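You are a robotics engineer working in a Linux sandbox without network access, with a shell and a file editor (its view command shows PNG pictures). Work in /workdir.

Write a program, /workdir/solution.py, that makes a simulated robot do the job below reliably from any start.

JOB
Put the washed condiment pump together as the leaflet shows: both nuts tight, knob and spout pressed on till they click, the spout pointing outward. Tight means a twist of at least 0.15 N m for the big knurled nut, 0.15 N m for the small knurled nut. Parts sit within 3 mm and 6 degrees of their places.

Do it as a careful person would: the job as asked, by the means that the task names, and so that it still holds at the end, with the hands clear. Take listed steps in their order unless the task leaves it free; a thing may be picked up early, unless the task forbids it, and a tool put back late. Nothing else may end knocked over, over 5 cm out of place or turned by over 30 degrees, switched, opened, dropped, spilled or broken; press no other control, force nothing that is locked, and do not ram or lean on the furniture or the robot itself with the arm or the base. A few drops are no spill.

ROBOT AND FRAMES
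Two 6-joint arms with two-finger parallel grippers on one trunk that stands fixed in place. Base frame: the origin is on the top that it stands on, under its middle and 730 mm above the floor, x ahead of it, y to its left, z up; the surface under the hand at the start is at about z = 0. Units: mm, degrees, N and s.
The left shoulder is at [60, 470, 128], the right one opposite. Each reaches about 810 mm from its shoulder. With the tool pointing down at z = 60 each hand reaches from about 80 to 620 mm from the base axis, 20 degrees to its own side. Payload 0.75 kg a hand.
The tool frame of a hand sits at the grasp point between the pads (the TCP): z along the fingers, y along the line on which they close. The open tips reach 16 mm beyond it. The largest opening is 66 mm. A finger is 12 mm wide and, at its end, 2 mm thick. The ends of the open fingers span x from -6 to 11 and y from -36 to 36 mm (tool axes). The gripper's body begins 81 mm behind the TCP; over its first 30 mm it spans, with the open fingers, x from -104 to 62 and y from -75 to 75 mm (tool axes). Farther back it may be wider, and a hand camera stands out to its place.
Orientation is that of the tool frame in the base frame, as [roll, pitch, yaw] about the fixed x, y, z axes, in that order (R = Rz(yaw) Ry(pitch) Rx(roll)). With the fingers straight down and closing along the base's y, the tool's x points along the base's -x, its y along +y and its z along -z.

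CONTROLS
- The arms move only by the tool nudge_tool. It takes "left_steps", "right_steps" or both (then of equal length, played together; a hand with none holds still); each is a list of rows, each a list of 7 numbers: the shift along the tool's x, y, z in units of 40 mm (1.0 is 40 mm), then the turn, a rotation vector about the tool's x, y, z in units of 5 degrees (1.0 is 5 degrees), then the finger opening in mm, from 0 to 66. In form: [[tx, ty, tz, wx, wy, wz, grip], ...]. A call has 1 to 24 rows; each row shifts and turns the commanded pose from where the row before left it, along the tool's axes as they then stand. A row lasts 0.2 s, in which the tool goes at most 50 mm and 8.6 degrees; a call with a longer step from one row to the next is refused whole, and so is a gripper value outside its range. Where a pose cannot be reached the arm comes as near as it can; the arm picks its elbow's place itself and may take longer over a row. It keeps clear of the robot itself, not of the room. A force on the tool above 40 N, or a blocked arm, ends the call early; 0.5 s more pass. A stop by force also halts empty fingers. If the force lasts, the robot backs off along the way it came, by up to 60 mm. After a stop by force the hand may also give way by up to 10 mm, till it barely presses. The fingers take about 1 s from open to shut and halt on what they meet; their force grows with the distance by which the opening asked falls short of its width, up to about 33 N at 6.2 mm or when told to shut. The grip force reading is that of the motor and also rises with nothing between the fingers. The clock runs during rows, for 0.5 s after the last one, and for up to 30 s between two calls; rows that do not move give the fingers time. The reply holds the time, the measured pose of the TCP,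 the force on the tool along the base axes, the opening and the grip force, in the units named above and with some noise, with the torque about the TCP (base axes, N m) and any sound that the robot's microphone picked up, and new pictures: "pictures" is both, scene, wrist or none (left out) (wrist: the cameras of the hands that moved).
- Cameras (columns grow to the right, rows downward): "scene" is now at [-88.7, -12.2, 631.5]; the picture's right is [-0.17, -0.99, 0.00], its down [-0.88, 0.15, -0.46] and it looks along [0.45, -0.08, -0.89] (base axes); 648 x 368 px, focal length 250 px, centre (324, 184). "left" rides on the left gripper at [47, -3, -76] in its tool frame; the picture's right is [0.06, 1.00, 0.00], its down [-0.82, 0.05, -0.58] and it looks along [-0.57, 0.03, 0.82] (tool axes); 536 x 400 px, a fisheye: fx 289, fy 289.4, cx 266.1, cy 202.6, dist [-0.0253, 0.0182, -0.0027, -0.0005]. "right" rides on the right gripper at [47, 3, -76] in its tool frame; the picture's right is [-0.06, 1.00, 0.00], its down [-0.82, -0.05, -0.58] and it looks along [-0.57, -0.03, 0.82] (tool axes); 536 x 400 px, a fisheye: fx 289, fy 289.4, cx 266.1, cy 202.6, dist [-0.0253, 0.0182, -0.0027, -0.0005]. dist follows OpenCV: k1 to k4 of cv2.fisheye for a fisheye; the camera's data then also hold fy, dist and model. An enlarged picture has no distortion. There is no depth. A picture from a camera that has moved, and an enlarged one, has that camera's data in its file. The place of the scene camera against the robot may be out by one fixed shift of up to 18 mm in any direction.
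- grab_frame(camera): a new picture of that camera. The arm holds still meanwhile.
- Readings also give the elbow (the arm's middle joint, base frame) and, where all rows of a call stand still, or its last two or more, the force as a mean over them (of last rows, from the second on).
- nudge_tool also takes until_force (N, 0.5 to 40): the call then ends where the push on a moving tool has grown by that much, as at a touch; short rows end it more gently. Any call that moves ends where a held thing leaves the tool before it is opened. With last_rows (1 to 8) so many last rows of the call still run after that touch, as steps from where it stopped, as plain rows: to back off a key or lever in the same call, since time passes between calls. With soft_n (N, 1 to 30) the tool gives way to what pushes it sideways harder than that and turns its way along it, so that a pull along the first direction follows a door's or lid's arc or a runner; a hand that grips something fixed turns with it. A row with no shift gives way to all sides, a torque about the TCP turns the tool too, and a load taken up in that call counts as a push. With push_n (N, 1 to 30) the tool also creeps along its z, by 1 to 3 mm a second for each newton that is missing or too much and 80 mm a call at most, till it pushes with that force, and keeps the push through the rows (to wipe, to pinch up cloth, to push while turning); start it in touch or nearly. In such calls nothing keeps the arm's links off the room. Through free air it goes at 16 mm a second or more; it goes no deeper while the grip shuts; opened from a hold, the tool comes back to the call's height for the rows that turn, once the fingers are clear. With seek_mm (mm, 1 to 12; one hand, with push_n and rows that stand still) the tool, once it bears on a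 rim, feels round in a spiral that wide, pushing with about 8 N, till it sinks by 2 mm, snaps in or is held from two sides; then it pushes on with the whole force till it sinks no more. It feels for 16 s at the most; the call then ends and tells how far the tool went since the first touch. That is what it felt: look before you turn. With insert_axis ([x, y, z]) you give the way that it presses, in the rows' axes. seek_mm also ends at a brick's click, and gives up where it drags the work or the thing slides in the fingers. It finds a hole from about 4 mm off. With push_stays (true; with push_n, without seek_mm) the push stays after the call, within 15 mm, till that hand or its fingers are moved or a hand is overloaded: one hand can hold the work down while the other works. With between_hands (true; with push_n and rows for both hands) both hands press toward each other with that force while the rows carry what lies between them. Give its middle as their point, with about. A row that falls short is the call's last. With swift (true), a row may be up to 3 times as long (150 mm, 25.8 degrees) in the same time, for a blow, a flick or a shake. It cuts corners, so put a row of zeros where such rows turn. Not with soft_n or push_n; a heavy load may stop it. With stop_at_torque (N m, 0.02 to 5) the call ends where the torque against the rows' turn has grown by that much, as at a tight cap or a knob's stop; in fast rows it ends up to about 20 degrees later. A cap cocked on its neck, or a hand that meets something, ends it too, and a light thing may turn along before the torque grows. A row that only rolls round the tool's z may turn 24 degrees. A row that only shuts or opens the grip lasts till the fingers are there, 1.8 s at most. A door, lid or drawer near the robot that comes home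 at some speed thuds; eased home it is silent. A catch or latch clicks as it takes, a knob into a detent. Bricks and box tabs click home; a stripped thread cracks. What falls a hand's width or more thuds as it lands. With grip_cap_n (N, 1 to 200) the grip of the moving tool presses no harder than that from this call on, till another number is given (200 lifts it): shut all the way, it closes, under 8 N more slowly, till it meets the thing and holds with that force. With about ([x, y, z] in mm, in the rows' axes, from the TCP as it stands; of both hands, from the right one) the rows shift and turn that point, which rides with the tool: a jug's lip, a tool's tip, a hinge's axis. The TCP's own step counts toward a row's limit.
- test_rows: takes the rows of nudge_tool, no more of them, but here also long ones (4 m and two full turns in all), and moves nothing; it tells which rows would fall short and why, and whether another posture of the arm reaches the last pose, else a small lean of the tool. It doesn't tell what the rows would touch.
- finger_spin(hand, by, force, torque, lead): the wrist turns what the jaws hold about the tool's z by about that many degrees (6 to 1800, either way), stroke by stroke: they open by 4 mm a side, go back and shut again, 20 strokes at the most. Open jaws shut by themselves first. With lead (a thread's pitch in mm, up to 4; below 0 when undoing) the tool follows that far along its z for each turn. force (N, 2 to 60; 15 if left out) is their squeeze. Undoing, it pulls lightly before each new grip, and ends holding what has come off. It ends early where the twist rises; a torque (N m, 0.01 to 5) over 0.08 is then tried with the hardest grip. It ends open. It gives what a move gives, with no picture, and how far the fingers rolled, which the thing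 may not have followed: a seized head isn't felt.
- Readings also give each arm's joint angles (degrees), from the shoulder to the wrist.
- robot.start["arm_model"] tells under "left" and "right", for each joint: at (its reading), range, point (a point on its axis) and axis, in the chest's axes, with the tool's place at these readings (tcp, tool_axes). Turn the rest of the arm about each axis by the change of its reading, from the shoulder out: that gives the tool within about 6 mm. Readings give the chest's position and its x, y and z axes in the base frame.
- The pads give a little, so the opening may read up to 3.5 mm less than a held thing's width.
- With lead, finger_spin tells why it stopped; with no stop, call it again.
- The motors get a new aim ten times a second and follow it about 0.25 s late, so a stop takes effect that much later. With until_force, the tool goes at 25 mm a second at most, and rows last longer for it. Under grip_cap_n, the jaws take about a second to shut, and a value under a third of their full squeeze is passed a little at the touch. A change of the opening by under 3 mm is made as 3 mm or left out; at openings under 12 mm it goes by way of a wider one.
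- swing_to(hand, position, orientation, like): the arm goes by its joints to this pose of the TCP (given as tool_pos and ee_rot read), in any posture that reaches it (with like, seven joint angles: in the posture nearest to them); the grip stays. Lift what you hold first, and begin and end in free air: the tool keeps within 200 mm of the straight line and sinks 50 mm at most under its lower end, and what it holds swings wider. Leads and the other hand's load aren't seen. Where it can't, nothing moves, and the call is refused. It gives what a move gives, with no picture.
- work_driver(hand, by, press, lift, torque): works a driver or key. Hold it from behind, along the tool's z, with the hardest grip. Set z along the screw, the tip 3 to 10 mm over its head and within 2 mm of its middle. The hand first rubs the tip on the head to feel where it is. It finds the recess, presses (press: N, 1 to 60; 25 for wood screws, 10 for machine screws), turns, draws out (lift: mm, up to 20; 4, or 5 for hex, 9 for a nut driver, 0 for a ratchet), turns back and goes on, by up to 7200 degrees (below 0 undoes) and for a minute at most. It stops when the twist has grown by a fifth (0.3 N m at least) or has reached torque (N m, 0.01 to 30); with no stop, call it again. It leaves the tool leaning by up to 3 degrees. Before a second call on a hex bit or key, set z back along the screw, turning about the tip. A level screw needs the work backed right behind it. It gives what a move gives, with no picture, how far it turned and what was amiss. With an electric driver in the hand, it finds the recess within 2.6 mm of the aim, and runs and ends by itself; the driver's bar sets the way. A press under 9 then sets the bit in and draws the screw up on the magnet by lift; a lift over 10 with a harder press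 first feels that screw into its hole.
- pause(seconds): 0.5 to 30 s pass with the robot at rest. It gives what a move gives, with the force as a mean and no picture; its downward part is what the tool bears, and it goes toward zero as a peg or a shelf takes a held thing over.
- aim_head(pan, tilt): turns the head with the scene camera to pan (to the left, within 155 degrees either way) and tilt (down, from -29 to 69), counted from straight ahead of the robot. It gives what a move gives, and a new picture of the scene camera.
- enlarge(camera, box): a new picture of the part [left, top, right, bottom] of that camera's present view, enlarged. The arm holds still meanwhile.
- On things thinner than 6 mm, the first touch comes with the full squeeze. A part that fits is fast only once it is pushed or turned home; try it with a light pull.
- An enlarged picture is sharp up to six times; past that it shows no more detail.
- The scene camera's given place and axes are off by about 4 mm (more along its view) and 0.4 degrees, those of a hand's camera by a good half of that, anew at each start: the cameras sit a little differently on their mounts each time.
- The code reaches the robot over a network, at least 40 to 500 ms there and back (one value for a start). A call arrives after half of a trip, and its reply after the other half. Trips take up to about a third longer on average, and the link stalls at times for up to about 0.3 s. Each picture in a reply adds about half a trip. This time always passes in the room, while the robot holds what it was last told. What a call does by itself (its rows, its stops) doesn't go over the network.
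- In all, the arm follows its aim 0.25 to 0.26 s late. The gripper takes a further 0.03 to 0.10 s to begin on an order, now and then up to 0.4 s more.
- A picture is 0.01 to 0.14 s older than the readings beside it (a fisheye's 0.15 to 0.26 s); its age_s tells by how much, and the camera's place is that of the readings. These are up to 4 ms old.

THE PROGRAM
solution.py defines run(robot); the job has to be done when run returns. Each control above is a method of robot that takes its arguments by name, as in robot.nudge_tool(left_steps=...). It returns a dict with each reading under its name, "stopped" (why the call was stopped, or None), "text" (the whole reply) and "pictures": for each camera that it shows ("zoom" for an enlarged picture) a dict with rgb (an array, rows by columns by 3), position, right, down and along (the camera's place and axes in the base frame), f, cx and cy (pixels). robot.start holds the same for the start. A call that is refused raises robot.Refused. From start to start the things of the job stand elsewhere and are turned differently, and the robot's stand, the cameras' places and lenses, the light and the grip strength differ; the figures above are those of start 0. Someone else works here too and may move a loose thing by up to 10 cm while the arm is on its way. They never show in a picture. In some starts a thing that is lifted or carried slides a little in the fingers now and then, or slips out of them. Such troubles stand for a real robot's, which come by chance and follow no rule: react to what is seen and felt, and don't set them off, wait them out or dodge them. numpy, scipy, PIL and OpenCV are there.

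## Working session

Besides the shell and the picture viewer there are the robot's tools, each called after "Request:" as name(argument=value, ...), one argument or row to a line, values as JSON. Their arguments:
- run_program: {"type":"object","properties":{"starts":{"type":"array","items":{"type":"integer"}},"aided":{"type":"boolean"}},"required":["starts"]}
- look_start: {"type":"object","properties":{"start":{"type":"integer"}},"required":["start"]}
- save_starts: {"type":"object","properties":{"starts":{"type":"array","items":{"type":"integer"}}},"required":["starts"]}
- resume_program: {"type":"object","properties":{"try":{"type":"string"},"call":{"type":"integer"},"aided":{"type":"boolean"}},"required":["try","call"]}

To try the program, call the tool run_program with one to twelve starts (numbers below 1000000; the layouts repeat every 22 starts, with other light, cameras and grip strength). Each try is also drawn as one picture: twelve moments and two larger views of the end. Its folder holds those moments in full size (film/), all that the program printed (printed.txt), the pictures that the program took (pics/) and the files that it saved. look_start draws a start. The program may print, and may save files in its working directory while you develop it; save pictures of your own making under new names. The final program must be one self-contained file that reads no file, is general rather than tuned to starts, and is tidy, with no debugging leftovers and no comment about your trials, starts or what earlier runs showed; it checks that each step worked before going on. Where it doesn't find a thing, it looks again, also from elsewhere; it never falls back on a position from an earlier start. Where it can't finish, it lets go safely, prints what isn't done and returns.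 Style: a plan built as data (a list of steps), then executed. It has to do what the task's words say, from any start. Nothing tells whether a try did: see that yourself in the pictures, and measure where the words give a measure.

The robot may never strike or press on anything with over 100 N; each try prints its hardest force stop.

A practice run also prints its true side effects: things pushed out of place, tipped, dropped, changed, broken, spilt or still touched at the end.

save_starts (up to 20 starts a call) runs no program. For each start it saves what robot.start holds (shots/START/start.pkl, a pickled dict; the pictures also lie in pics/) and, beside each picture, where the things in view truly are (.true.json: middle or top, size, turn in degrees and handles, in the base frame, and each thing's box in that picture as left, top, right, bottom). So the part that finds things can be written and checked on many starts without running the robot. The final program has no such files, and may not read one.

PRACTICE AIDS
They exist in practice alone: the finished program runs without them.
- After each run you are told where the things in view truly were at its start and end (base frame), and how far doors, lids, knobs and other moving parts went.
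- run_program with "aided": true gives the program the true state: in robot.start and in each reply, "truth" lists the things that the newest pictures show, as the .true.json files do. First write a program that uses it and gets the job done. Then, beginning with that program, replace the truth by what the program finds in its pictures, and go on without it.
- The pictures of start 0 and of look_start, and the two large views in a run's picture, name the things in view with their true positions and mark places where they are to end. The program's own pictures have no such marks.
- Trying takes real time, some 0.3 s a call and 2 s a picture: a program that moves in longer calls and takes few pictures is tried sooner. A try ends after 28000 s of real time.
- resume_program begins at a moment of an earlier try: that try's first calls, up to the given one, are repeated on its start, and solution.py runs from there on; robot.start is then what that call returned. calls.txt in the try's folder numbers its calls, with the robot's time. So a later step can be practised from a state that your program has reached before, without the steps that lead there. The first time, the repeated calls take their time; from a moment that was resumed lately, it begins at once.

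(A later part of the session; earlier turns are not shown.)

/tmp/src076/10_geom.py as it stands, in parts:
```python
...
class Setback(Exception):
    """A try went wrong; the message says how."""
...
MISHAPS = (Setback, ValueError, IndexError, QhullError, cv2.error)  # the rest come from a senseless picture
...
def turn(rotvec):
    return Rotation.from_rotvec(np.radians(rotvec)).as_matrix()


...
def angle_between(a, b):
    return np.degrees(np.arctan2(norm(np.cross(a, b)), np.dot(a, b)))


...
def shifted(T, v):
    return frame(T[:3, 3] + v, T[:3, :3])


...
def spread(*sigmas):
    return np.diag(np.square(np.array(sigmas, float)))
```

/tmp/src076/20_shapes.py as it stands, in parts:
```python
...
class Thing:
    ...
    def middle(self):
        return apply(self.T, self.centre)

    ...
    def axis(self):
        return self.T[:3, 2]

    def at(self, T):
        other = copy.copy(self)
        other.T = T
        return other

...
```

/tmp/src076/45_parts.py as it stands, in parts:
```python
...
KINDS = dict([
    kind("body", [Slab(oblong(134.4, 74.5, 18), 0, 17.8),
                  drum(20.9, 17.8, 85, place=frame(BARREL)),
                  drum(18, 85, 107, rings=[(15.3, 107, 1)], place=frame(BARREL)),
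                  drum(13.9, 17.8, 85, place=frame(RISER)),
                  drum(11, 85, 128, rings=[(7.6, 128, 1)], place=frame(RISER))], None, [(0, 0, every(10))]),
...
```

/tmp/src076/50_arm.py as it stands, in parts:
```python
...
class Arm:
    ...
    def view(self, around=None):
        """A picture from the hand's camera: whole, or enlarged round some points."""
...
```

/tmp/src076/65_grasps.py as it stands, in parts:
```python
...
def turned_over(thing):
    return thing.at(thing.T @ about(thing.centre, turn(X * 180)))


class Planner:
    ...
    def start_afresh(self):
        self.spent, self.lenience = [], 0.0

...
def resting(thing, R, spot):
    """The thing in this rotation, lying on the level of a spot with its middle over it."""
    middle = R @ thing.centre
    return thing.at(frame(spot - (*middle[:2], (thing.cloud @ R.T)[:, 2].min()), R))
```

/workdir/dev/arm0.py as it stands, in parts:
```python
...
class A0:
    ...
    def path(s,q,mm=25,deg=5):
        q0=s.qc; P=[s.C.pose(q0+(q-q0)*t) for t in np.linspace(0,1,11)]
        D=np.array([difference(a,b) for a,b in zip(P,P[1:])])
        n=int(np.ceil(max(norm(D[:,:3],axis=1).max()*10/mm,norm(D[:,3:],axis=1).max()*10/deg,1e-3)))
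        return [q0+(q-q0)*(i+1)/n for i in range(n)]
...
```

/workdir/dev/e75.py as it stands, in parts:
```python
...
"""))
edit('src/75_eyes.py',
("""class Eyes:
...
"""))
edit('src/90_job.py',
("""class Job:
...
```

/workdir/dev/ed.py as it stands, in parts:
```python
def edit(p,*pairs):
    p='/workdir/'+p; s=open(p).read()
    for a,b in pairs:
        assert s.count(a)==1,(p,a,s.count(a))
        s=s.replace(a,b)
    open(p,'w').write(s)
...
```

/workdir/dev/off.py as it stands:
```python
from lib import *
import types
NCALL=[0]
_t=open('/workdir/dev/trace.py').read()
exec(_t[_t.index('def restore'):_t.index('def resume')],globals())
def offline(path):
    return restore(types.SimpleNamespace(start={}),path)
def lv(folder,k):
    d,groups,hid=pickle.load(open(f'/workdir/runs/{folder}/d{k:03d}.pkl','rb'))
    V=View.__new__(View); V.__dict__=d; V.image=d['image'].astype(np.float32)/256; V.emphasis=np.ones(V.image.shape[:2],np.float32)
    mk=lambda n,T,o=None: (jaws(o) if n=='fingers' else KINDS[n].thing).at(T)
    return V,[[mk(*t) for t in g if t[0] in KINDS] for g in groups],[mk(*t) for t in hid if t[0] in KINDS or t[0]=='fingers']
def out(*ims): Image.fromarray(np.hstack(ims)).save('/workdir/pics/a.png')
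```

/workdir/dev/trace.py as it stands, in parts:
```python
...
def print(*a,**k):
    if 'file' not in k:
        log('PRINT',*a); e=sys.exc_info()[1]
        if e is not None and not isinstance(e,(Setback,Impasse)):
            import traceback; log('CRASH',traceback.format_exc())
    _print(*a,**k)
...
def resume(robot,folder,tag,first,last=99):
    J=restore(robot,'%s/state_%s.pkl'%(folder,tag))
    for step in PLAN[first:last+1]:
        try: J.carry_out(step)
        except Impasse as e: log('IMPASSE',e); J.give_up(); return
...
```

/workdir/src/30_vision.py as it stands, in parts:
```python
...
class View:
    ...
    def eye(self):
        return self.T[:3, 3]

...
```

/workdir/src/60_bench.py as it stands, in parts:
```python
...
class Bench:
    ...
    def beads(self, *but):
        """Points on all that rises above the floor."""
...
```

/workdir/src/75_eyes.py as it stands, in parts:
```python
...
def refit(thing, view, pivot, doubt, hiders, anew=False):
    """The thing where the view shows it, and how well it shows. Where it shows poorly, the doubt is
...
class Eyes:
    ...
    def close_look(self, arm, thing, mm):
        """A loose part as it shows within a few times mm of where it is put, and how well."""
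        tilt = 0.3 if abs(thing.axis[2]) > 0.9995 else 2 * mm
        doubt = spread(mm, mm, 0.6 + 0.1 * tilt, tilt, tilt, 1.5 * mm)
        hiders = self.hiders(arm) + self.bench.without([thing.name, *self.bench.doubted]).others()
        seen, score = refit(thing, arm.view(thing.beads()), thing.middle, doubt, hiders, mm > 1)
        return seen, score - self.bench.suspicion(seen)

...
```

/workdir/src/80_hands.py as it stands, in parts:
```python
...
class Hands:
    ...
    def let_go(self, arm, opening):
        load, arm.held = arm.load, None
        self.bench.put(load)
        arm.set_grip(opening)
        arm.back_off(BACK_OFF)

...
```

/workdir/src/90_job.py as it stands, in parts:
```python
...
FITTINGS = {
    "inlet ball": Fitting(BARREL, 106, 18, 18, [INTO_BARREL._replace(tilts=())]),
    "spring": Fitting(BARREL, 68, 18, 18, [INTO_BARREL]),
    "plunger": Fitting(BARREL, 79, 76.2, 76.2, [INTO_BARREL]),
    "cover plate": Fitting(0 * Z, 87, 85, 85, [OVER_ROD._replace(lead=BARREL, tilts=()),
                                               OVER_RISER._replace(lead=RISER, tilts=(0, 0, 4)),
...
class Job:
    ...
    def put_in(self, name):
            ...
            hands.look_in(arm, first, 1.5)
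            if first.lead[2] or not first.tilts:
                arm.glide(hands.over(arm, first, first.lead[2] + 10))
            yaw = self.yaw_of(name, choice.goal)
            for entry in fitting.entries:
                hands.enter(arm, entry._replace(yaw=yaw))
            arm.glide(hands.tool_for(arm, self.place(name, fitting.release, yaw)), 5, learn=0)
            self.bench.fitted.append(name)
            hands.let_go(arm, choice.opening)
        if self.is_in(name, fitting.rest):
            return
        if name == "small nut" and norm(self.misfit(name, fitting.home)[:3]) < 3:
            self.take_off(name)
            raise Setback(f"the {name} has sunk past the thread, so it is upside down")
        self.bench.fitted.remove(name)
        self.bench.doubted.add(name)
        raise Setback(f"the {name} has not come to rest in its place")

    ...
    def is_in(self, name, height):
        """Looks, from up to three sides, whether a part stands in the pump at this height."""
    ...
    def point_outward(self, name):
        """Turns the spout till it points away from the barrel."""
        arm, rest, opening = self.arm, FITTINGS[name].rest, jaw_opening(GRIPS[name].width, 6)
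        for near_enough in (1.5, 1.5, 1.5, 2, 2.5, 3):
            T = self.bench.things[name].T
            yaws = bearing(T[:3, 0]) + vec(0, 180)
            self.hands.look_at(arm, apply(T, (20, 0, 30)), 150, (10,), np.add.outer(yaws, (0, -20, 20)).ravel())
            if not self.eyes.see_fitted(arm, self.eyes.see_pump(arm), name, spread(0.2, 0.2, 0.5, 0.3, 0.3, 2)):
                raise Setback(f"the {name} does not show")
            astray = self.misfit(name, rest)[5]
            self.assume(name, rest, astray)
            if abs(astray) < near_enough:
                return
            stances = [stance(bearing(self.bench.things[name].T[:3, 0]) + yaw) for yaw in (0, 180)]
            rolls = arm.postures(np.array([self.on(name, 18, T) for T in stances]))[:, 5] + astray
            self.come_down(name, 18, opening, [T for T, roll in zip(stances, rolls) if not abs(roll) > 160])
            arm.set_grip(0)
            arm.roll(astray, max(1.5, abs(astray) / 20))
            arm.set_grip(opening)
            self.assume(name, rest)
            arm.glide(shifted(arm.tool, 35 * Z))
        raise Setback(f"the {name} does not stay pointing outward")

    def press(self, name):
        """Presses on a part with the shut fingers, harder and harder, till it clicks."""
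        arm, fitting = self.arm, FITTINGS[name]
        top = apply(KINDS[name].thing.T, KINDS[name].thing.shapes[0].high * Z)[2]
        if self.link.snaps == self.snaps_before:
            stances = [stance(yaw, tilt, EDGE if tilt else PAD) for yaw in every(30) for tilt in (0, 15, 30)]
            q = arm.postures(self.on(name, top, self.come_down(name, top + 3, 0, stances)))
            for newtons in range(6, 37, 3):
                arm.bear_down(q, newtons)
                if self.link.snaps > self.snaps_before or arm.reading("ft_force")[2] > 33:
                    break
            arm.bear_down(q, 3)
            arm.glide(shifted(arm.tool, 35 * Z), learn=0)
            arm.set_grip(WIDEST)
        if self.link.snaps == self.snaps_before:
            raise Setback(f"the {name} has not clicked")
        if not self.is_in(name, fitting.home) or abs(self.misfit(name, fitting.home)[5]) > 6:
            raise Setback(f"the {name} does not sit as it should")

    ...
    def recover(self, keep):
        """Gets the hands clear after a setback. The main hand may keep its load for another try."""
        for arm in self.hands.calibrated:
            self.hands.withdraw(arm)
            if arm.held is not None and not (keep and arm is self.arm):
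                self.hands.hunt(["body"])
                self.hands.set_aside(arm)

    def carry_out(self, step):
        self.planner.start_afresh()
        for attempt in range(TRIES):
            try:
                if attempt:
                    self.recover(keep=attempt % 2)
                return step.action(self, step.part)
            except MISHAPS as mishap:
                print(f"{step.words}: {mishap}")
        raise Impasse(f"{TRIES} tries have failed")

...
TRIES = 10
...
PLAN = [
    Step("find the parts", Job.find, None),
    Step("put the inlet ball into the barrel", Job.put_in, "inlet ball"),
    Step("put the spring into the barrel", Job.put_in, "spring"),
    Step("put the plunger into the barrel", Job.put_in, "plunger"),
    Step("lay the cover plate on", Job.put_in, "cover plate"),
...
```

```bash
cd /workdir/dev; grep -n "def turned_over" -A6 ../src/*; grep -n "^TWO_FACED\|^UNSYMMETRIC" ../src/*; grep -n "def resting" -A8 ../src/*; cat > t_knob.py <<'E'
from off import *
import glob,re,os
for folder in ['081_start4414','081_start4417','081_start4420','081_start4406']+[os.path.basename(f) for f in sorted(glob.glob('/workdir/runs/07[69]_*'))]:
    for f in sorted(glob.glob(f'/workdir/runs/{folder}/d*_close_look_knob.jpg')):
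        k=int(os.path.basename(f)[1:4])
        if not os.path.exists(f'/workdir/runs/{folder}/d{k:03d}.pkl'): continue
        V,g,h=lv(folder,k); t=g[0][0]
        if abs(t.axis[2])<.95: continue
        res=[]
        for R in (np.eye(3),turn(Y*180)):
            x=resting(KINDS['knob'].thing,R,t.middle*(1,1,0))
            if t.middle[2]>17: x=x.at(shifted(x.T,8*Z))
            s,a=refit(x,V,x.middle,spread(2,2,.63,.3,.3,3),h,True); res.append('%.2f %s'%(a,s.middle.round(0)))
        print(folder,k,'tilt %.0f'%angle_between(t.axis,Z),res)
E
OMP_NUM_THREADS=1 python t_knob.py
```

```text
../src/65_grasps.py:126:def turned_over(thing):
../src/65_grasps.py-127-    return thing.at(thing.T @ about(thing.centre, turn(X * 180)))
../src/65_grasps.py-128-
../src/65_grasps.py-129-
../src/65_grasps.py-130-class Planner:
../src/65_grasps.py-131-    """spent: the tool's poses that have been tried with the present part to no avail. lenience: by how
../src/65_grasps.py-132-    many mm the room that the hand wants round it has been cut, for want of any other way."""
../src/65_grasps.py:27:UNSYMMETRIC = ("cover plate", "spout")
../src/65_grasps.py:29:TWO_FACED = (*REVERSIBLE, "small nut", "cover plate")
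../src/65_grasps.py:307:def resting(thing, R, spot):
../src/65_grasps.py-308-    """The thing in this rotation, lying on the level of a spot with its middle over it."""
../src/65_grasps.py-309-    middle = R @ thing.centre
../src/65_grasps.py-310-    return thing.at(frame(spot - (*middle[:2], (thing.cloud @ R.T)[:, 2].min()), R))
081_start4414 219 tilt 0 ['0.38 [ 354. -500.   13.]', '0.77 [ 352. -504.   13.]']
081_start4414 220 tilt 0 ['0.23 [ 335. -602.   13.]', '0.12 [ 333. -609.   14.]']
081_start4414 221 tilt 0 ['0.24 [ 291. -623.   13.]', '0.19 [ 294. -628.   13.]']
081_start4414 224 tilt 0 ['0.34 [ 352. -499.   13.]', '0.74 [ 352. -504.   14.]']
081_start4414 225 tilt 0 ['0.19 [ 289. -620.   13.]', '0.16 [ 293. -625.   13.]']
081_start4414 226 tilt 0 ['0.16 [ 335. -621.   13.]', '0.06 [ 334. -627.   14.]']
081_start4414 227 tilt 1 ['0.27 [ 353. -499.   13.]', '0.67 [ 352. -504.   14.]']
081_start4417 229 tilt 0 ['0.40 [215. -84.  13.]', '0.75 [220. -84.  13.]']
081_start4417 231 tilt 0 ['0.40 [215. -84.  13.]', '0.73 [220. -84.  13.]']
081_start4417 235 tilt 0 ['0.25 [  48. -615.   13.]', '0.24 [  39. -621.   14.]']
081_start4417 239 tilt 0 ['0.42 [215. -82.  13.]', '0.74 [220. -84.  13.]']
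081_start4417 241 tilt 0 ['0.42 [215. -82.  13.]', '0.74 [220. -84.  13.]']
081_start4417 244 tilt 0 ['0.50 [216. -86.  13.]', '0.79 [220. -84.  13.]']
081_start4417 248 tilt 0 ['0.52 [218. -98.  13.]', '0.82 [220. -86.  15.]']
081_start4417 249 tilt 0 ['0.48 [215. -87.  13.]', '0.76 [220. -84.  14.]']
081_start4417 251 tilt 0 ['0.49 [215. -87.  13.]', '0.75 [220. -84.  14.]']
081_start4417 254 tilt 0 ['0.52 [220. -71.  13.]', '0.81 [221. -83.  14.]']
081_start4417 255 tilt 0 ['0.53 [219. -86.  10.]', '0.73 [220. -83.  13.]']
081_start4417 257 tilt 0 ['0.52 [219. -86.   9.]', '0.75 [220. -84.  13.]']
081_start4417 260 tilt 1 ['0.36 [220. -84.   6.]', '0.69 [220. -83.  13.]']
081_start4420 252 tilt 0 ['0.51 [ 173. -291.   13.]', '0.78 [ 174. -289.   13.]']
081_start4420 254 tilt 0 ['0.53 [ 175. -293.   13.]', '0.72 [ 174. -289.   13.]']
081_start4420 256 tilt 0 ['0.50 [ 176. -293.   13.]', '0.70 [ 174. -289.   13.]']
081_start4406 295 tilt 0 ['0.39 [ 363. -211.   13.]', '0.75 [ 369. -208.   14.]']
081_start4406 302 tilt 180 ['0.21 [ 371. -206.   12.]', '0.56 [ 371. -207.   13.]']
081_start4406 313 tilt 0 ['0.30 [119. -78.  13.]', '0.13 [119. -80.  13.]']
```

```bash
cd /workdir; cp -r src /tmp/src081; python - <<'E'
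import sys; sys.path.insert(0,'/workdir/dev')
from ed import edit
edit('src/75_eyes.py',
('''        """A loose part as it shows within a few times mm of where it is put, and how well."""
''','''        """A loose part as it shows within a few times mm of where it is put, and how well. The knob
        looks much the same either way up, so in a wide search it is tried both ways."""
'''),
('''        seen, score = refit(thing, arm.view(thing.beads()), thing.middle, doubt, hiders, mm > 1)
''','''        view, wide = arm.view(thing.beads()), mm > 1
        ways = [thing, turned_over(thing)] if wide and thing.name == "knob" else [thing]
        seen, score = max([refit(way, view, thing.middle, doubt, hiders, wide) for way in ways], key=merit)
'''))
edit('src/90_job.py',
('''        if self.link.snaps == self.snaps_before:
            raise Setback(f"the {name} has not clicked")
''','''        if self.link.snaps == self.snaps_before:
            self.check_rest(name)
            raise Setback(f"the {name} has not clicked")
'''),
('''            hands.let_go(arm, choice.opening)
        if self.is_in(name, fitting.rest):
''','''            hands.let_go(arm, choice.opening)
        self.check_rest(name)

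    def check_rest(self, name):
        """Sees that a part rests on its post. If it does not, it counts as a loose part again."""
        fitting = FITTINGS[name]
        if self.is_in(name, fitting.rest):
'''),
('''        self.planner.start_afresh()
        for attempt in range(TRIES):
            try:
                if attempt:
                    self.recover(keep=attempt % 2)
                return step.action(self, step.part)
            except MISHAPS as mishap:
                print(f"{step.words}: {mishap}")
''','''        """Tries a step till it works. If its part has come off, that part's earlier steps are due again."""
        self.planner.start_afresh()
        due = [step]
        for attempt in range(TRIES):
            try:
                if attempt:
                    self.recover(keep=attempt % 2)
                while due:
                    due[0].action(self, due[0].part)
                    due.pop(0)
                return
            except MISHAPS as mishap:
                print(f"{due[0].words}: {mishap}")
                if step.part and step.part not in self.bench.fitted:
                    due = [earlier for earlier in PLAN[:PLAN.index(step) + 1] if earlier.part == step.part]
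'''),
('''                raise Setback(f"the {name} does not show")
''','''                self.check_rest(name)
                raise Setback(f"the {name} does not show")
'''))
E
ls runs/081_start4414/state_* runs/081_start4417/state_r* | tr '\n' ' '; cat dev/p42.py; cat dev/build.py; sed -n 20,32p src/65_grasps.py
```

```text
runs/081_start4414/state_0.pkl runs/081_start4414/state_1.pkl runs/081_start4414/state_10.pkl runs/081_start4414/state_11.pkl runs/081_start4414/state_12.pkl runs/081_start4414/state_13.pkl runs/081_start4414/state_14.pkl runs/081_start4414/state_15.pkl runs/081_start4414/state_16.pkl runs/081_start4414/state_2.pkl runs/081_start4414/state_3.pkl runs/081_start4414/state_4.pkl runs/081_start4414/state_5.pkl runs/081_start4414/state_6.pkl runs/081_start4414/state_7.pkl runs/081_start4414/state_8.pkl runs/081_start4414/state_9.pkl runs/081_start4414/state_r117.pkl runs/081_start4414/state_r157.pkl runs/081_start4414/state_r203.pkl runs/081_start4414/state_r610.pkl runs/081_start4414/state_r64.pkl runs/081_start4414/state_r669.pkl runs/081_start4414/state_r685.pkl runs/081_start4414/state_r700.pkl runs/081_start4414/state_r723.pkl runs/081_start4414/state_r743.pkl runs/081_start4414/state_r764.pkl runs/081_start4414/state_r784.pkl runs/081_start4414/state_r805.pkl runs/081_start4414/state_r825.pkl runs/081_start4414/state_r846.pkl runs/081_start4414/state_r848.pkl runs/081_start4417/state_r117.pkl runs/081_start4417/state_r178.pkl runs/081_start4417/state_r314.pkl runs/081_start4417/state_r446.pkl runs/081_start4417/state_r589.pkl runs/081_start4417/state_r63.pkl runs/081_start4417/state_r708.pkl runs/081_start4417/state_r726.pkl runs/081_start4417/state_r749.pkl runs/081_start4417/state_r770.pkl runs/081_start4417/state_r791.pkl runs/081_start4417/state_r812.pkl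 runs/081_start4417/state_r833.pkl runs/081_start4417/state_r854.pkl runs/081_start4417/state_r875.pkl runs/081_start4417/state_r896.pkl runs/081_start4417/state_r898.pkl def run(robot): resume(robot,'079_start3307','14',14,17)
import glob,sys
src=''.join(open(f).read() for f in sorted(glob.glob('/workdir/src/[0-9]*.py')))
for f in sys.argv[1:]: src+='\n\n'+open('/workdir/dev/'+f).read()
open('/workdir/solution.py','w').write(src); compile(src,'solution.py','exec'); print(len(src.splitlines()),'lines')
    "spout": Grip(29, (20, 14, 26, 9), ROUND + (82, 98, 262, 278), ANY, 15),
    "first collar": Grip(24, (10, 12, 7.5), ROUND, ANY, 15),
    "second collar": Grip(24, (10, 12, 7.5), ROUND, ANY, 15),
    "knob": Grip(37.6, (19, 22, 15), ROUND, ANY, 15),
}
SPARE_GRIPS = {"spout": [Grip(36, (0,), (0, 180), ANY, 0, frame(18 * Z, turn(X * 90)), 1.0),
                         Grip(10.8, (30, 38), ROUND, ANY, 90, frame(26.6 * Z, turn(Y * 82.7)), 3.0)]}
UNSYMMETRIC = ("cover plate", "spout")
REVERSIBLE = ("spring", "first collar", "second collar")
TWO_FACED = (*REVERSIBLE, "small nut", "cover plate")
BITE = 6.0
PINCH = PAD + (TIP - BITE) * Z
BACK_OFF = 55.0
```

```bash
cd /workdir; grep -n "^ *610\b\|^ *896\b" runs/081_start4414/calls.txt runs/081_start4417/calls.txt | cut -c1-200; cat > dev/p43.py <<'E'
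def run(robot):
    if robot.start['time_s']<1250: resume(robot,'081_start4414','r610',15,17)
    else: resume(robot,'081_start4417','r896',16,17)
E
python dev/build.py dbg.py trace.py p43.py
```

```text
runs/081_start4414/calls.txt:610:610 1160.1 s nudge_tool
runs/081_start4417/calls.txt:610:610 1152.3 s enlarge
runs/081_start4417/calls.txt:896:896 1556.1 s nudge_tool
2832 lines
```

Request:
resume_program(
  try="081_start4414",
  call=610,
)

```text
start 4414: the program ran to its end; ended at 1300 s after 82 calls; force stops 0; side effects: none; picture: runs/082_start4414/film.png
truly, at the start (base frame, mm): pump body middle [352.0, -171.0, 64.0], turned -74.0 degrees; inlet ball middle [109.0, -83.0, 10.0], turned -116.0 degrees; outlet ball middle [439.0, -102.0, 7.0], turned 166.0 degrees; spring middle [483.0, -42.0, 14.0], turned 90.0 degrees; plunger middle [489.0, 134.0, 49.0], turned 158.0 degrees; cover plate middle [425.0, -376.0, 24.0], turned -91.0 degrees; portion collar middle [222.0, -230.0, 8.0], turned 27.0 degrees; portion collar middle [196.0, -114.0, 8.0], turned -66.0 degrees; big knurled nut middle [450.0, -175.0, 11.0], turned 77.0 degrees; small knurled nut middle [200.0, -398.0, 7.0], turned -147.0 degrees; plunger knob middle [240.0, -499.0, 13.0], turned 178.0 degrees; pump spout middle [321.0, -29.0, 21.0], turned 117.0 degrees; peg board middle [344.0, 35.0, 16.0], turned -90.0 degrees; drying board middle [351.0, -374.0, 10.0], turned -91.0 degrees; divider middle [334.0, 214.0, 36.0], turned -90.0 degrees; divider middle [334.0, 247.0, 36.0], turned -90.0 degrees
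truly, at the end (base frame, mm): pump body middle [351.0, -172.0, 64.0], turned -75.0 degrees; inlet ball middle [342.0, -139.0, 28.0], turned -145.0 degrees; outlet ball middle [360.0, -207.0, 124.0], turned 106.0 degrees; spring middle [342.0, -141.0, 47.0], turned 56.0 degrees; plunger middle [342.0, -140.0, 125.0], turned 115.0 degrees; cover plate middle [350.0, -172.0, 89.0], turned -75.0 degrees; portion collar middle [342.0, -140.0, 136.0], turned -139.0 degrees; portion collar middle [342.0, -140.0, 121.0], turned 64.0 degrees; big knurled nut middle [342.0, -140.0, 103.0], turned -87.0 degrees; small knurled nut middle [361.0, -208.0, 100.0], turned 174.0 degrees; plunger knob middle [342.0, -140.0, 177.0], turned -145.0 degrees; pump spout middle [367.0, -234.0, 135.0], turned -75.0 degrees; divider middle [334.0, 379.0, 36.0], turned -90.0 degrees; label dispenser middle [304.0, 540.0, 35.0], turned -90.0 degrees; divider middle [334.0, 346.0, 36.0], turned -90.0 degrees; divider middle [334.0, 313.0, 36.0], turned -90.0 degrees
```

Request:
resume_program(
  try="081_start4417",
  call=896,
)

```text
start 4417: the program ran to its end; ended at 1725 s after 104 calls; force stops 0; side effects: none; picture: runs/083_start4417/film.png
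truly, at the start (base frame, mm): pump body middle [420.0, -192.0, 64.0], turned 145.0 degrees; inlet ball middle [348.0, -27.0, 18.0], turned 134.0 degrees; outlet ball middle [349.0, 21.0, 15.0], turned 106.0 degrees; spring middle [330.0, 88.0, 37.0], turned -37.0 degrees; plunger middle [350.0, -79.0, 49.0], turned 48.0 degrees; cover plate middle [401.0, -382.0, 24.0], turned -93.0 degrees; portion collar middle [248.0, -431.0, 16.0], turned -30.0 degrees; portion collar middle [246.0, -225.0, 8.0], turned -163.0 degrees; big knurled nut middle [264.0, -99.0, 11.0], turned -7.0 degrees; small knurled nut middle [351.0, -507.0, 7.0], turned -172.0 degrees; plunger knob middle [287.0, -295.0, 21.0], turned -48.0 degrees; pump spout middle [153.0, -48.0, 11.0], turned 149.0 degrees; divider middle [334.0, 380.0, 36.0], turned -90.0 degrees; dispenser lid middle [439.0, 540.0, 18.0], turned -90.0 degrees; divider middle [334.0, 347.0, 36.0], turned -90.0 degrees; label dispenser middle [304.0, 540.0, 35.0], turned -90.0 degrees
truly, at the end (base frame, mm): pump body middle [419.0, -190.0, 64.0], turned 140.0 degrees; spring middle [445.0, -209.0, 47.0], turned 50.0 degrees; plunger middle [444.0, -211.0, 125.0], turned 165.0 degrees; cover plate middle [420.0, -190.0, 89.0], turned 140.0 degrees; portion collar middle [444.0, -211.0, 136.0], turned -145.0 degrees; portion collar middle [444.0, -211.0, 121.0], turned 139.0 degrees; big knurled nut middle [445.0, -211.0, 103.0], turned 41.0 degrees; small knurled nut middle [391.0, -166.0, 100.0], turned 15.0 degrees; plunger knob middle [444.0, -211.0, 177.0], turned -89.0 degrees; pump spout middle [370.0, -149.0, 135.0], turned 140.0 degrees; divider middle [334.0, 380.0, 36.0], turned -90.0 degrees; label dispenser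 middle [304.0, 540.0, 35.0], turned -90.0 degrees; divider middle [334.0, 347.0, 36.0], turned -90.0 degrees; dispenser lid middle [439.0, 540.0, 18.0], turned -90.0 degrees; divider middle [334.0, 314.0, 36.0], turned -90.0 degrees; drying board middle [327.0, -379.0, 10.0], turned -93.0 degrees
press the knob on: the knob has not come to rest in its place
```

```bash
cd /workdir; grep -h "PLAN\|REVIEW\|PRINT\|close_look" runs/082_start4414/log.txt runs/083_start4417/log.txt | cut -c1-170 | head -40; python dev/build.py; awk 'length>120' solution.py | wc -l; grep -n "open(\|pickle\|truth\|aided\|import " solution.py; grep -n -i "\bstarts\?\b\|trial run\|debug\|practice" solution.py | head; python - <<'E'
import ast,re
src=open('/workdir/solution.py').read(); t=ast.parse(src)
names=set()
for n in ast.walk(t):
    if isinstance(n,(ast.FunctionDef,ast.ClassDef)): names.add(n.name)
for n in t.body:
    if isinstance(n,ast.Assign):
        for x in ast.walk(n.targets[0]):
            if isinstance(x,ast.Name): names.add(x.id)
    if isinstance(n,(ast.Import,ast.ImportFrom)):
        for a in n.names: names.add((a.asname or a.name).split('.')[0])
print('unused:',[n for n in names if len(re.findall(r'\b'+n+r'\b',src))<2 and not n.startswith('__')])
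E
head -40 solution.py
```

```text
[614 1033s]   close_look knob 0.66 [ 0.27 -0.93 -4.29  0.18  0.12 -0.02] [ 351. -503.    9.] d002_close_look_knob.jpg
[614 1033s]   close_look knob 0.79 [ 1.71 -2.67  0.25 -0.36 -0.38  0.01] [ 353. -504.   13.] d003_close_look_knob.jpg
[615 1034s]   close_look knob 0.32 [ 3.88  1.46 -0.67 -7.45  2.9  -3.34] [ 347. -594.   17.] d004_close_look_knob.jpg
[615 1034s]   close_look knob 0.23 [ -3.81   1.19  -2.95  -4.33 -10.6   -2.2 ] [ 340. -597.   16.] d005_close_look_knob.jpg
[615 1034s] REVIEW PUT knob [ 353. -504.   13.] tilt 179 was [ 274. -482.   13.]
[618 1038s]   close_look knob 0.78 [-0.34 -0.03  0.19 -0.54  0.36 -1.47] [ 352. -505.   13.] d006_close_look_knob.jpg
[618 1038s]   close_look knob 0.39 [ 1.22  5.02 -0.19 -0.02  0.02 -0.07] [ 354. -499.   13.] d007_close_look_knob.jpg
[619 1043s]   close_look knob 0.48 [-1.42 -1.12 -5.5   0.02  0.09  0.  ] [ 353. -502.    8.] d009_close_look_knob.jpg
[619 1043s]   close_look knob 0.78 [-2.02 -2.98  0.29 -0.72  0.21  0.  ] [ 352. -504.   13.] d010_close_look_knob.jpg
[620 1044s]   close_look knob 0.23 [-0.36  0.25 -0.17 -0.03  0.04 -0.  ] [ 335. -602.   13.] d011_close_look_knob.jpg
[620 1044s]   close_look knob 0.12 [-2.14 -6.44  0.41 -0.03  0.01  0.  ] [ 333. -609.   13.] d012_close_look_knob.jpg
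[620 1051s] PLAN knob relay right cost 22.2 open 53 tilt 140.0 [ 16.  18. 121. -34.  70. -40.] [110.  11. 137. -49.  66. 144.] [ 352. -504.   13.] [ 107. -210.   19.]
[624 1062s]   close_look knob 0.74 [-0.03  0.34  0.27 -0.16  0.12 -0.13] [ 352. -504.   14.] d013_close_look_knob.jpg
[624 1062s]   close_look knob 0.32 [ 2.46  3.88 -0.13 -0.09 -0.11  0.22] [ 354. -501.   13.] d014_close_look_knob.jpg
[625 1065s]   close_look knob 0.32 [ 0.26  0.52  0.01 -0.09 -0.12  0.  ] [ 354. -500.   13.] d016_close_look_knob.jpg
[625 1065s]   close_look knob 0.73 [-2.26 -3.03  0.48 -0.43  0.27 -0.01] [ 352. -504.   13.] d017_close_look_knob.jpg
[628 1068s]   close_look knob 0.72 [ 0.16 -0.02  0.3   0.   -0.04  0.02] [ 352. -504.   14.] d018_close_look_knob.jpg
[647 1100s] PLAN knob direct right cost 5.5 open 53 tilt 60.0 [ 55.   8. 128.  30.  65.  35.] [ 70.  27.  77. -51. 104. 113.] [ 120. -209.   19.] [ 342. -139.  165.]
[651 1107s]   close_look knob 0.58 [ 3.88  2.67  1.52 -0.11  9.   -0.82] [ 124. -207.   19.] d022_close_look_knob.jpg
[651 1108s]   close_look knob 0.28 [ 3.71 -6.06 -1.8  -0.16  8.07 -1.4 ] [ 124. -215.   19.] d023_close_look_knob.jpg
[652 1111s]   close_look knob 0.59 [-0.57  0.25 -1.41 -0.08  1.39 -0.15] [ 124. -207.   19.] d025_close_look_knob.jpg
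[652 1111s]   close_look knob 0.22 [-0.72 -1.56 -5.08 -0.12  0.59 -0.22] [ 124. -208.   15.] d026_close_look_knob.jpg
[652 1113s] PLAN knob direct right cost 6.2 open 53 tilt 70.0 [ 55.   9. 127.  29.  64.  37.] [ 72.  31.  78. -58. 108. 115.] [ 124. -207.   19.] [ 342. -139.  165.]
[655 1117s]   close_look knob 0.61 [-0.05  0.01 -0.27 -0.01  0.23 -0.02] [ 124. -207.   18.] d027_close_look_knob.jpg
[655 1118s]   close_look knob 0.31 [ 0.09 -8.22  1.28 -0.08  0.21 -0.26] [ 124. -215.   20.] d028_close_look_knob.jpg
[656 1121s]   close_look knob 0.59 [ 0.16  0.03 -0.51  0.02 -0.04  0.03] [ 124. -207.   20.] d030_close_look_knob.jpg
[656 1121s]   close_look knob 0.31 [-0.34 -8.02 -0.38 -0.23  0.21 -0.36] [ 124. -215.   20.] d031_close_look_knob.jpg
[659 1125s]   close_look knob 0.51 [ 0.21 -0.48 -0.15  0.02 -0.36  0.05] [ 124. -207.   18.] d032_close_look_knob.jpg
[922 1083s] PRINT press the knob on: the knob has not come to rest in its place
[927 1090s]   close_look knob 0.23 [-0.29  0.78  1.33 -0.03  0.   -0.  ] [ 254. -285.   22.] d009_close_look_knob.jpg
[927 1090s]   close_look knob 0.16 [ 1.86  3.57  1.26  0.04 -0.06  0.01] [ 256. -282.   22.] d010_close_look_knob.jpg
[941 1109s]   close_look knob 0.45 [ 1.11 -0.78 -1.91 -2.01 -2.56  0.59] [ 250. -291.   23.] d013_close_look_knob.jpg
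[941 1110s]   close_look knob 0.23 [ 9.66  0.09 -0.53 -0.47 20.32 -3.97] [ 255. -290.   26.] d014_close_look_knob.jpg
[942 1111s]   close_look knob 0.47 [ 3.38 -2.52  0.24 -0.02  0.01 -0.  ] [ 231. -617.   13.] d015_close_look_knob.jpg
[942 1111s]   close_look knob 0.31 [ 1.28 -6.25  0.54  0.03 -0.   -0.  ] [ 228. -621.   14.] d016_close_look_knob.jpg
[943 1112s]   close_look knob 0.27 [ 1.84 -4.    0.46  0.03  0.02 -0.  ] [ 291. -617.   13.] d017_close_look_knob.jpg
[943 1112s]   close_look knob 0.17 [-4.73 -7.23  0.29  0.04 -0.02 -0.  ] [ 284. -620.   13.] d018_close_look_knob.jpg
[946 1119s]   close_look knob -0.00 [-0.2  -0.01 -0.08  0.03  0.14 -0.03] [ 308. -228.   17.] d020_close_look_knob.jpg
[946 1120s]   close_look knob -0.00 [0. 0. 0. 0. 0. 0.] [ 309. -228.   17.] d021_close_look_knob.jpg
[951 1130s]   close_look knob 0.77 [ 0.89 -0.36 -2.98 -2.27  2.45  1.32] [ 250. -289.   24.] d024_close_look_knob.jpg
2673 lines
0
11:import contextlib
12:import copy
13:import functools
14:import itertools
15:from collections import namedtuple
17:import cv2
18:import numpy as np
19:from scipy import ndimage
20:from scipy.linalg import block_diag
21:from scipy.spatial import ConvexHull, QhullError, cKDTree
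22:from scipy.spatial.transform import Rotation
580:def fit(things, view, pivot, doubt, start=None, hiders=(), reaches=(6, 4, 3, 2, 1.5, 1.5)):
586:    x = np.zeros(6) if start is None else np.array(start, float)
642:    start = np.r_[apply(move, pivot) - pivot, rotvec_of(move[:3, :3])]
644:    return fit(things, view, pivot, doubt, start, hiders, reaches)
848:        self.robot, self.now, self.snaps = robot, robot.start, 0
867:        start = link.robot.start
868:        self.chain = Chain(start["arm_model"][side], start["chest position"])
872:        self.lens = View(start["pictures"][side])
1522:        offset, start = vec(0, -rise - fold, fold, 0, keep * rise, 0), first + [lifted] * bool(lift)
1523:        corners = start + [start[-1] + offset, last[0] + offset] * bool(rise + fold) + last
unused: ['run']
"""Puts the condiment pump together, in the order of its leaflet.

The head camera finds the parts by fitting their shapes to the edges in its picture. Each hand's
camera is then set right against the same scene, and guides the grasps and the insertions. The right
hand does the assembly; the left one only brings over a part that lies out of its reach.

The job is the list PLAN at the end of this file. Each step checks its own result by sight, sound or
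feel. A step that fails is tried again, after the hands have been cleared and the parts looked for.
"""

import contextlib
import copy
import functools
import itertools
from collections import namedtuple

import cv2
import numpy as np
from scipy import ndimage
from scipy.linalg import block_diag
from scipy.spatial import ConvexHull, QhullError, cKDTree
from scipy.spatial.transform import Rotation


class Setback(Exception):
    """A try went wrong; the message says how."""


class Impasse(Exception):
    """The job cannot go on; the message says why."""


MISHAPS = (Setback, ValueError, IndexError, QhullError, cv2.error)  # the rest come from a senseless picture


# ---------------------------------------------------------------------------
# Geometry. Lengths are in mm, angles in degrees, poses are 4 x 4 matrices.
# ---------------------------------------------------------------------------

X, Y, Z = np.eye(3)
```

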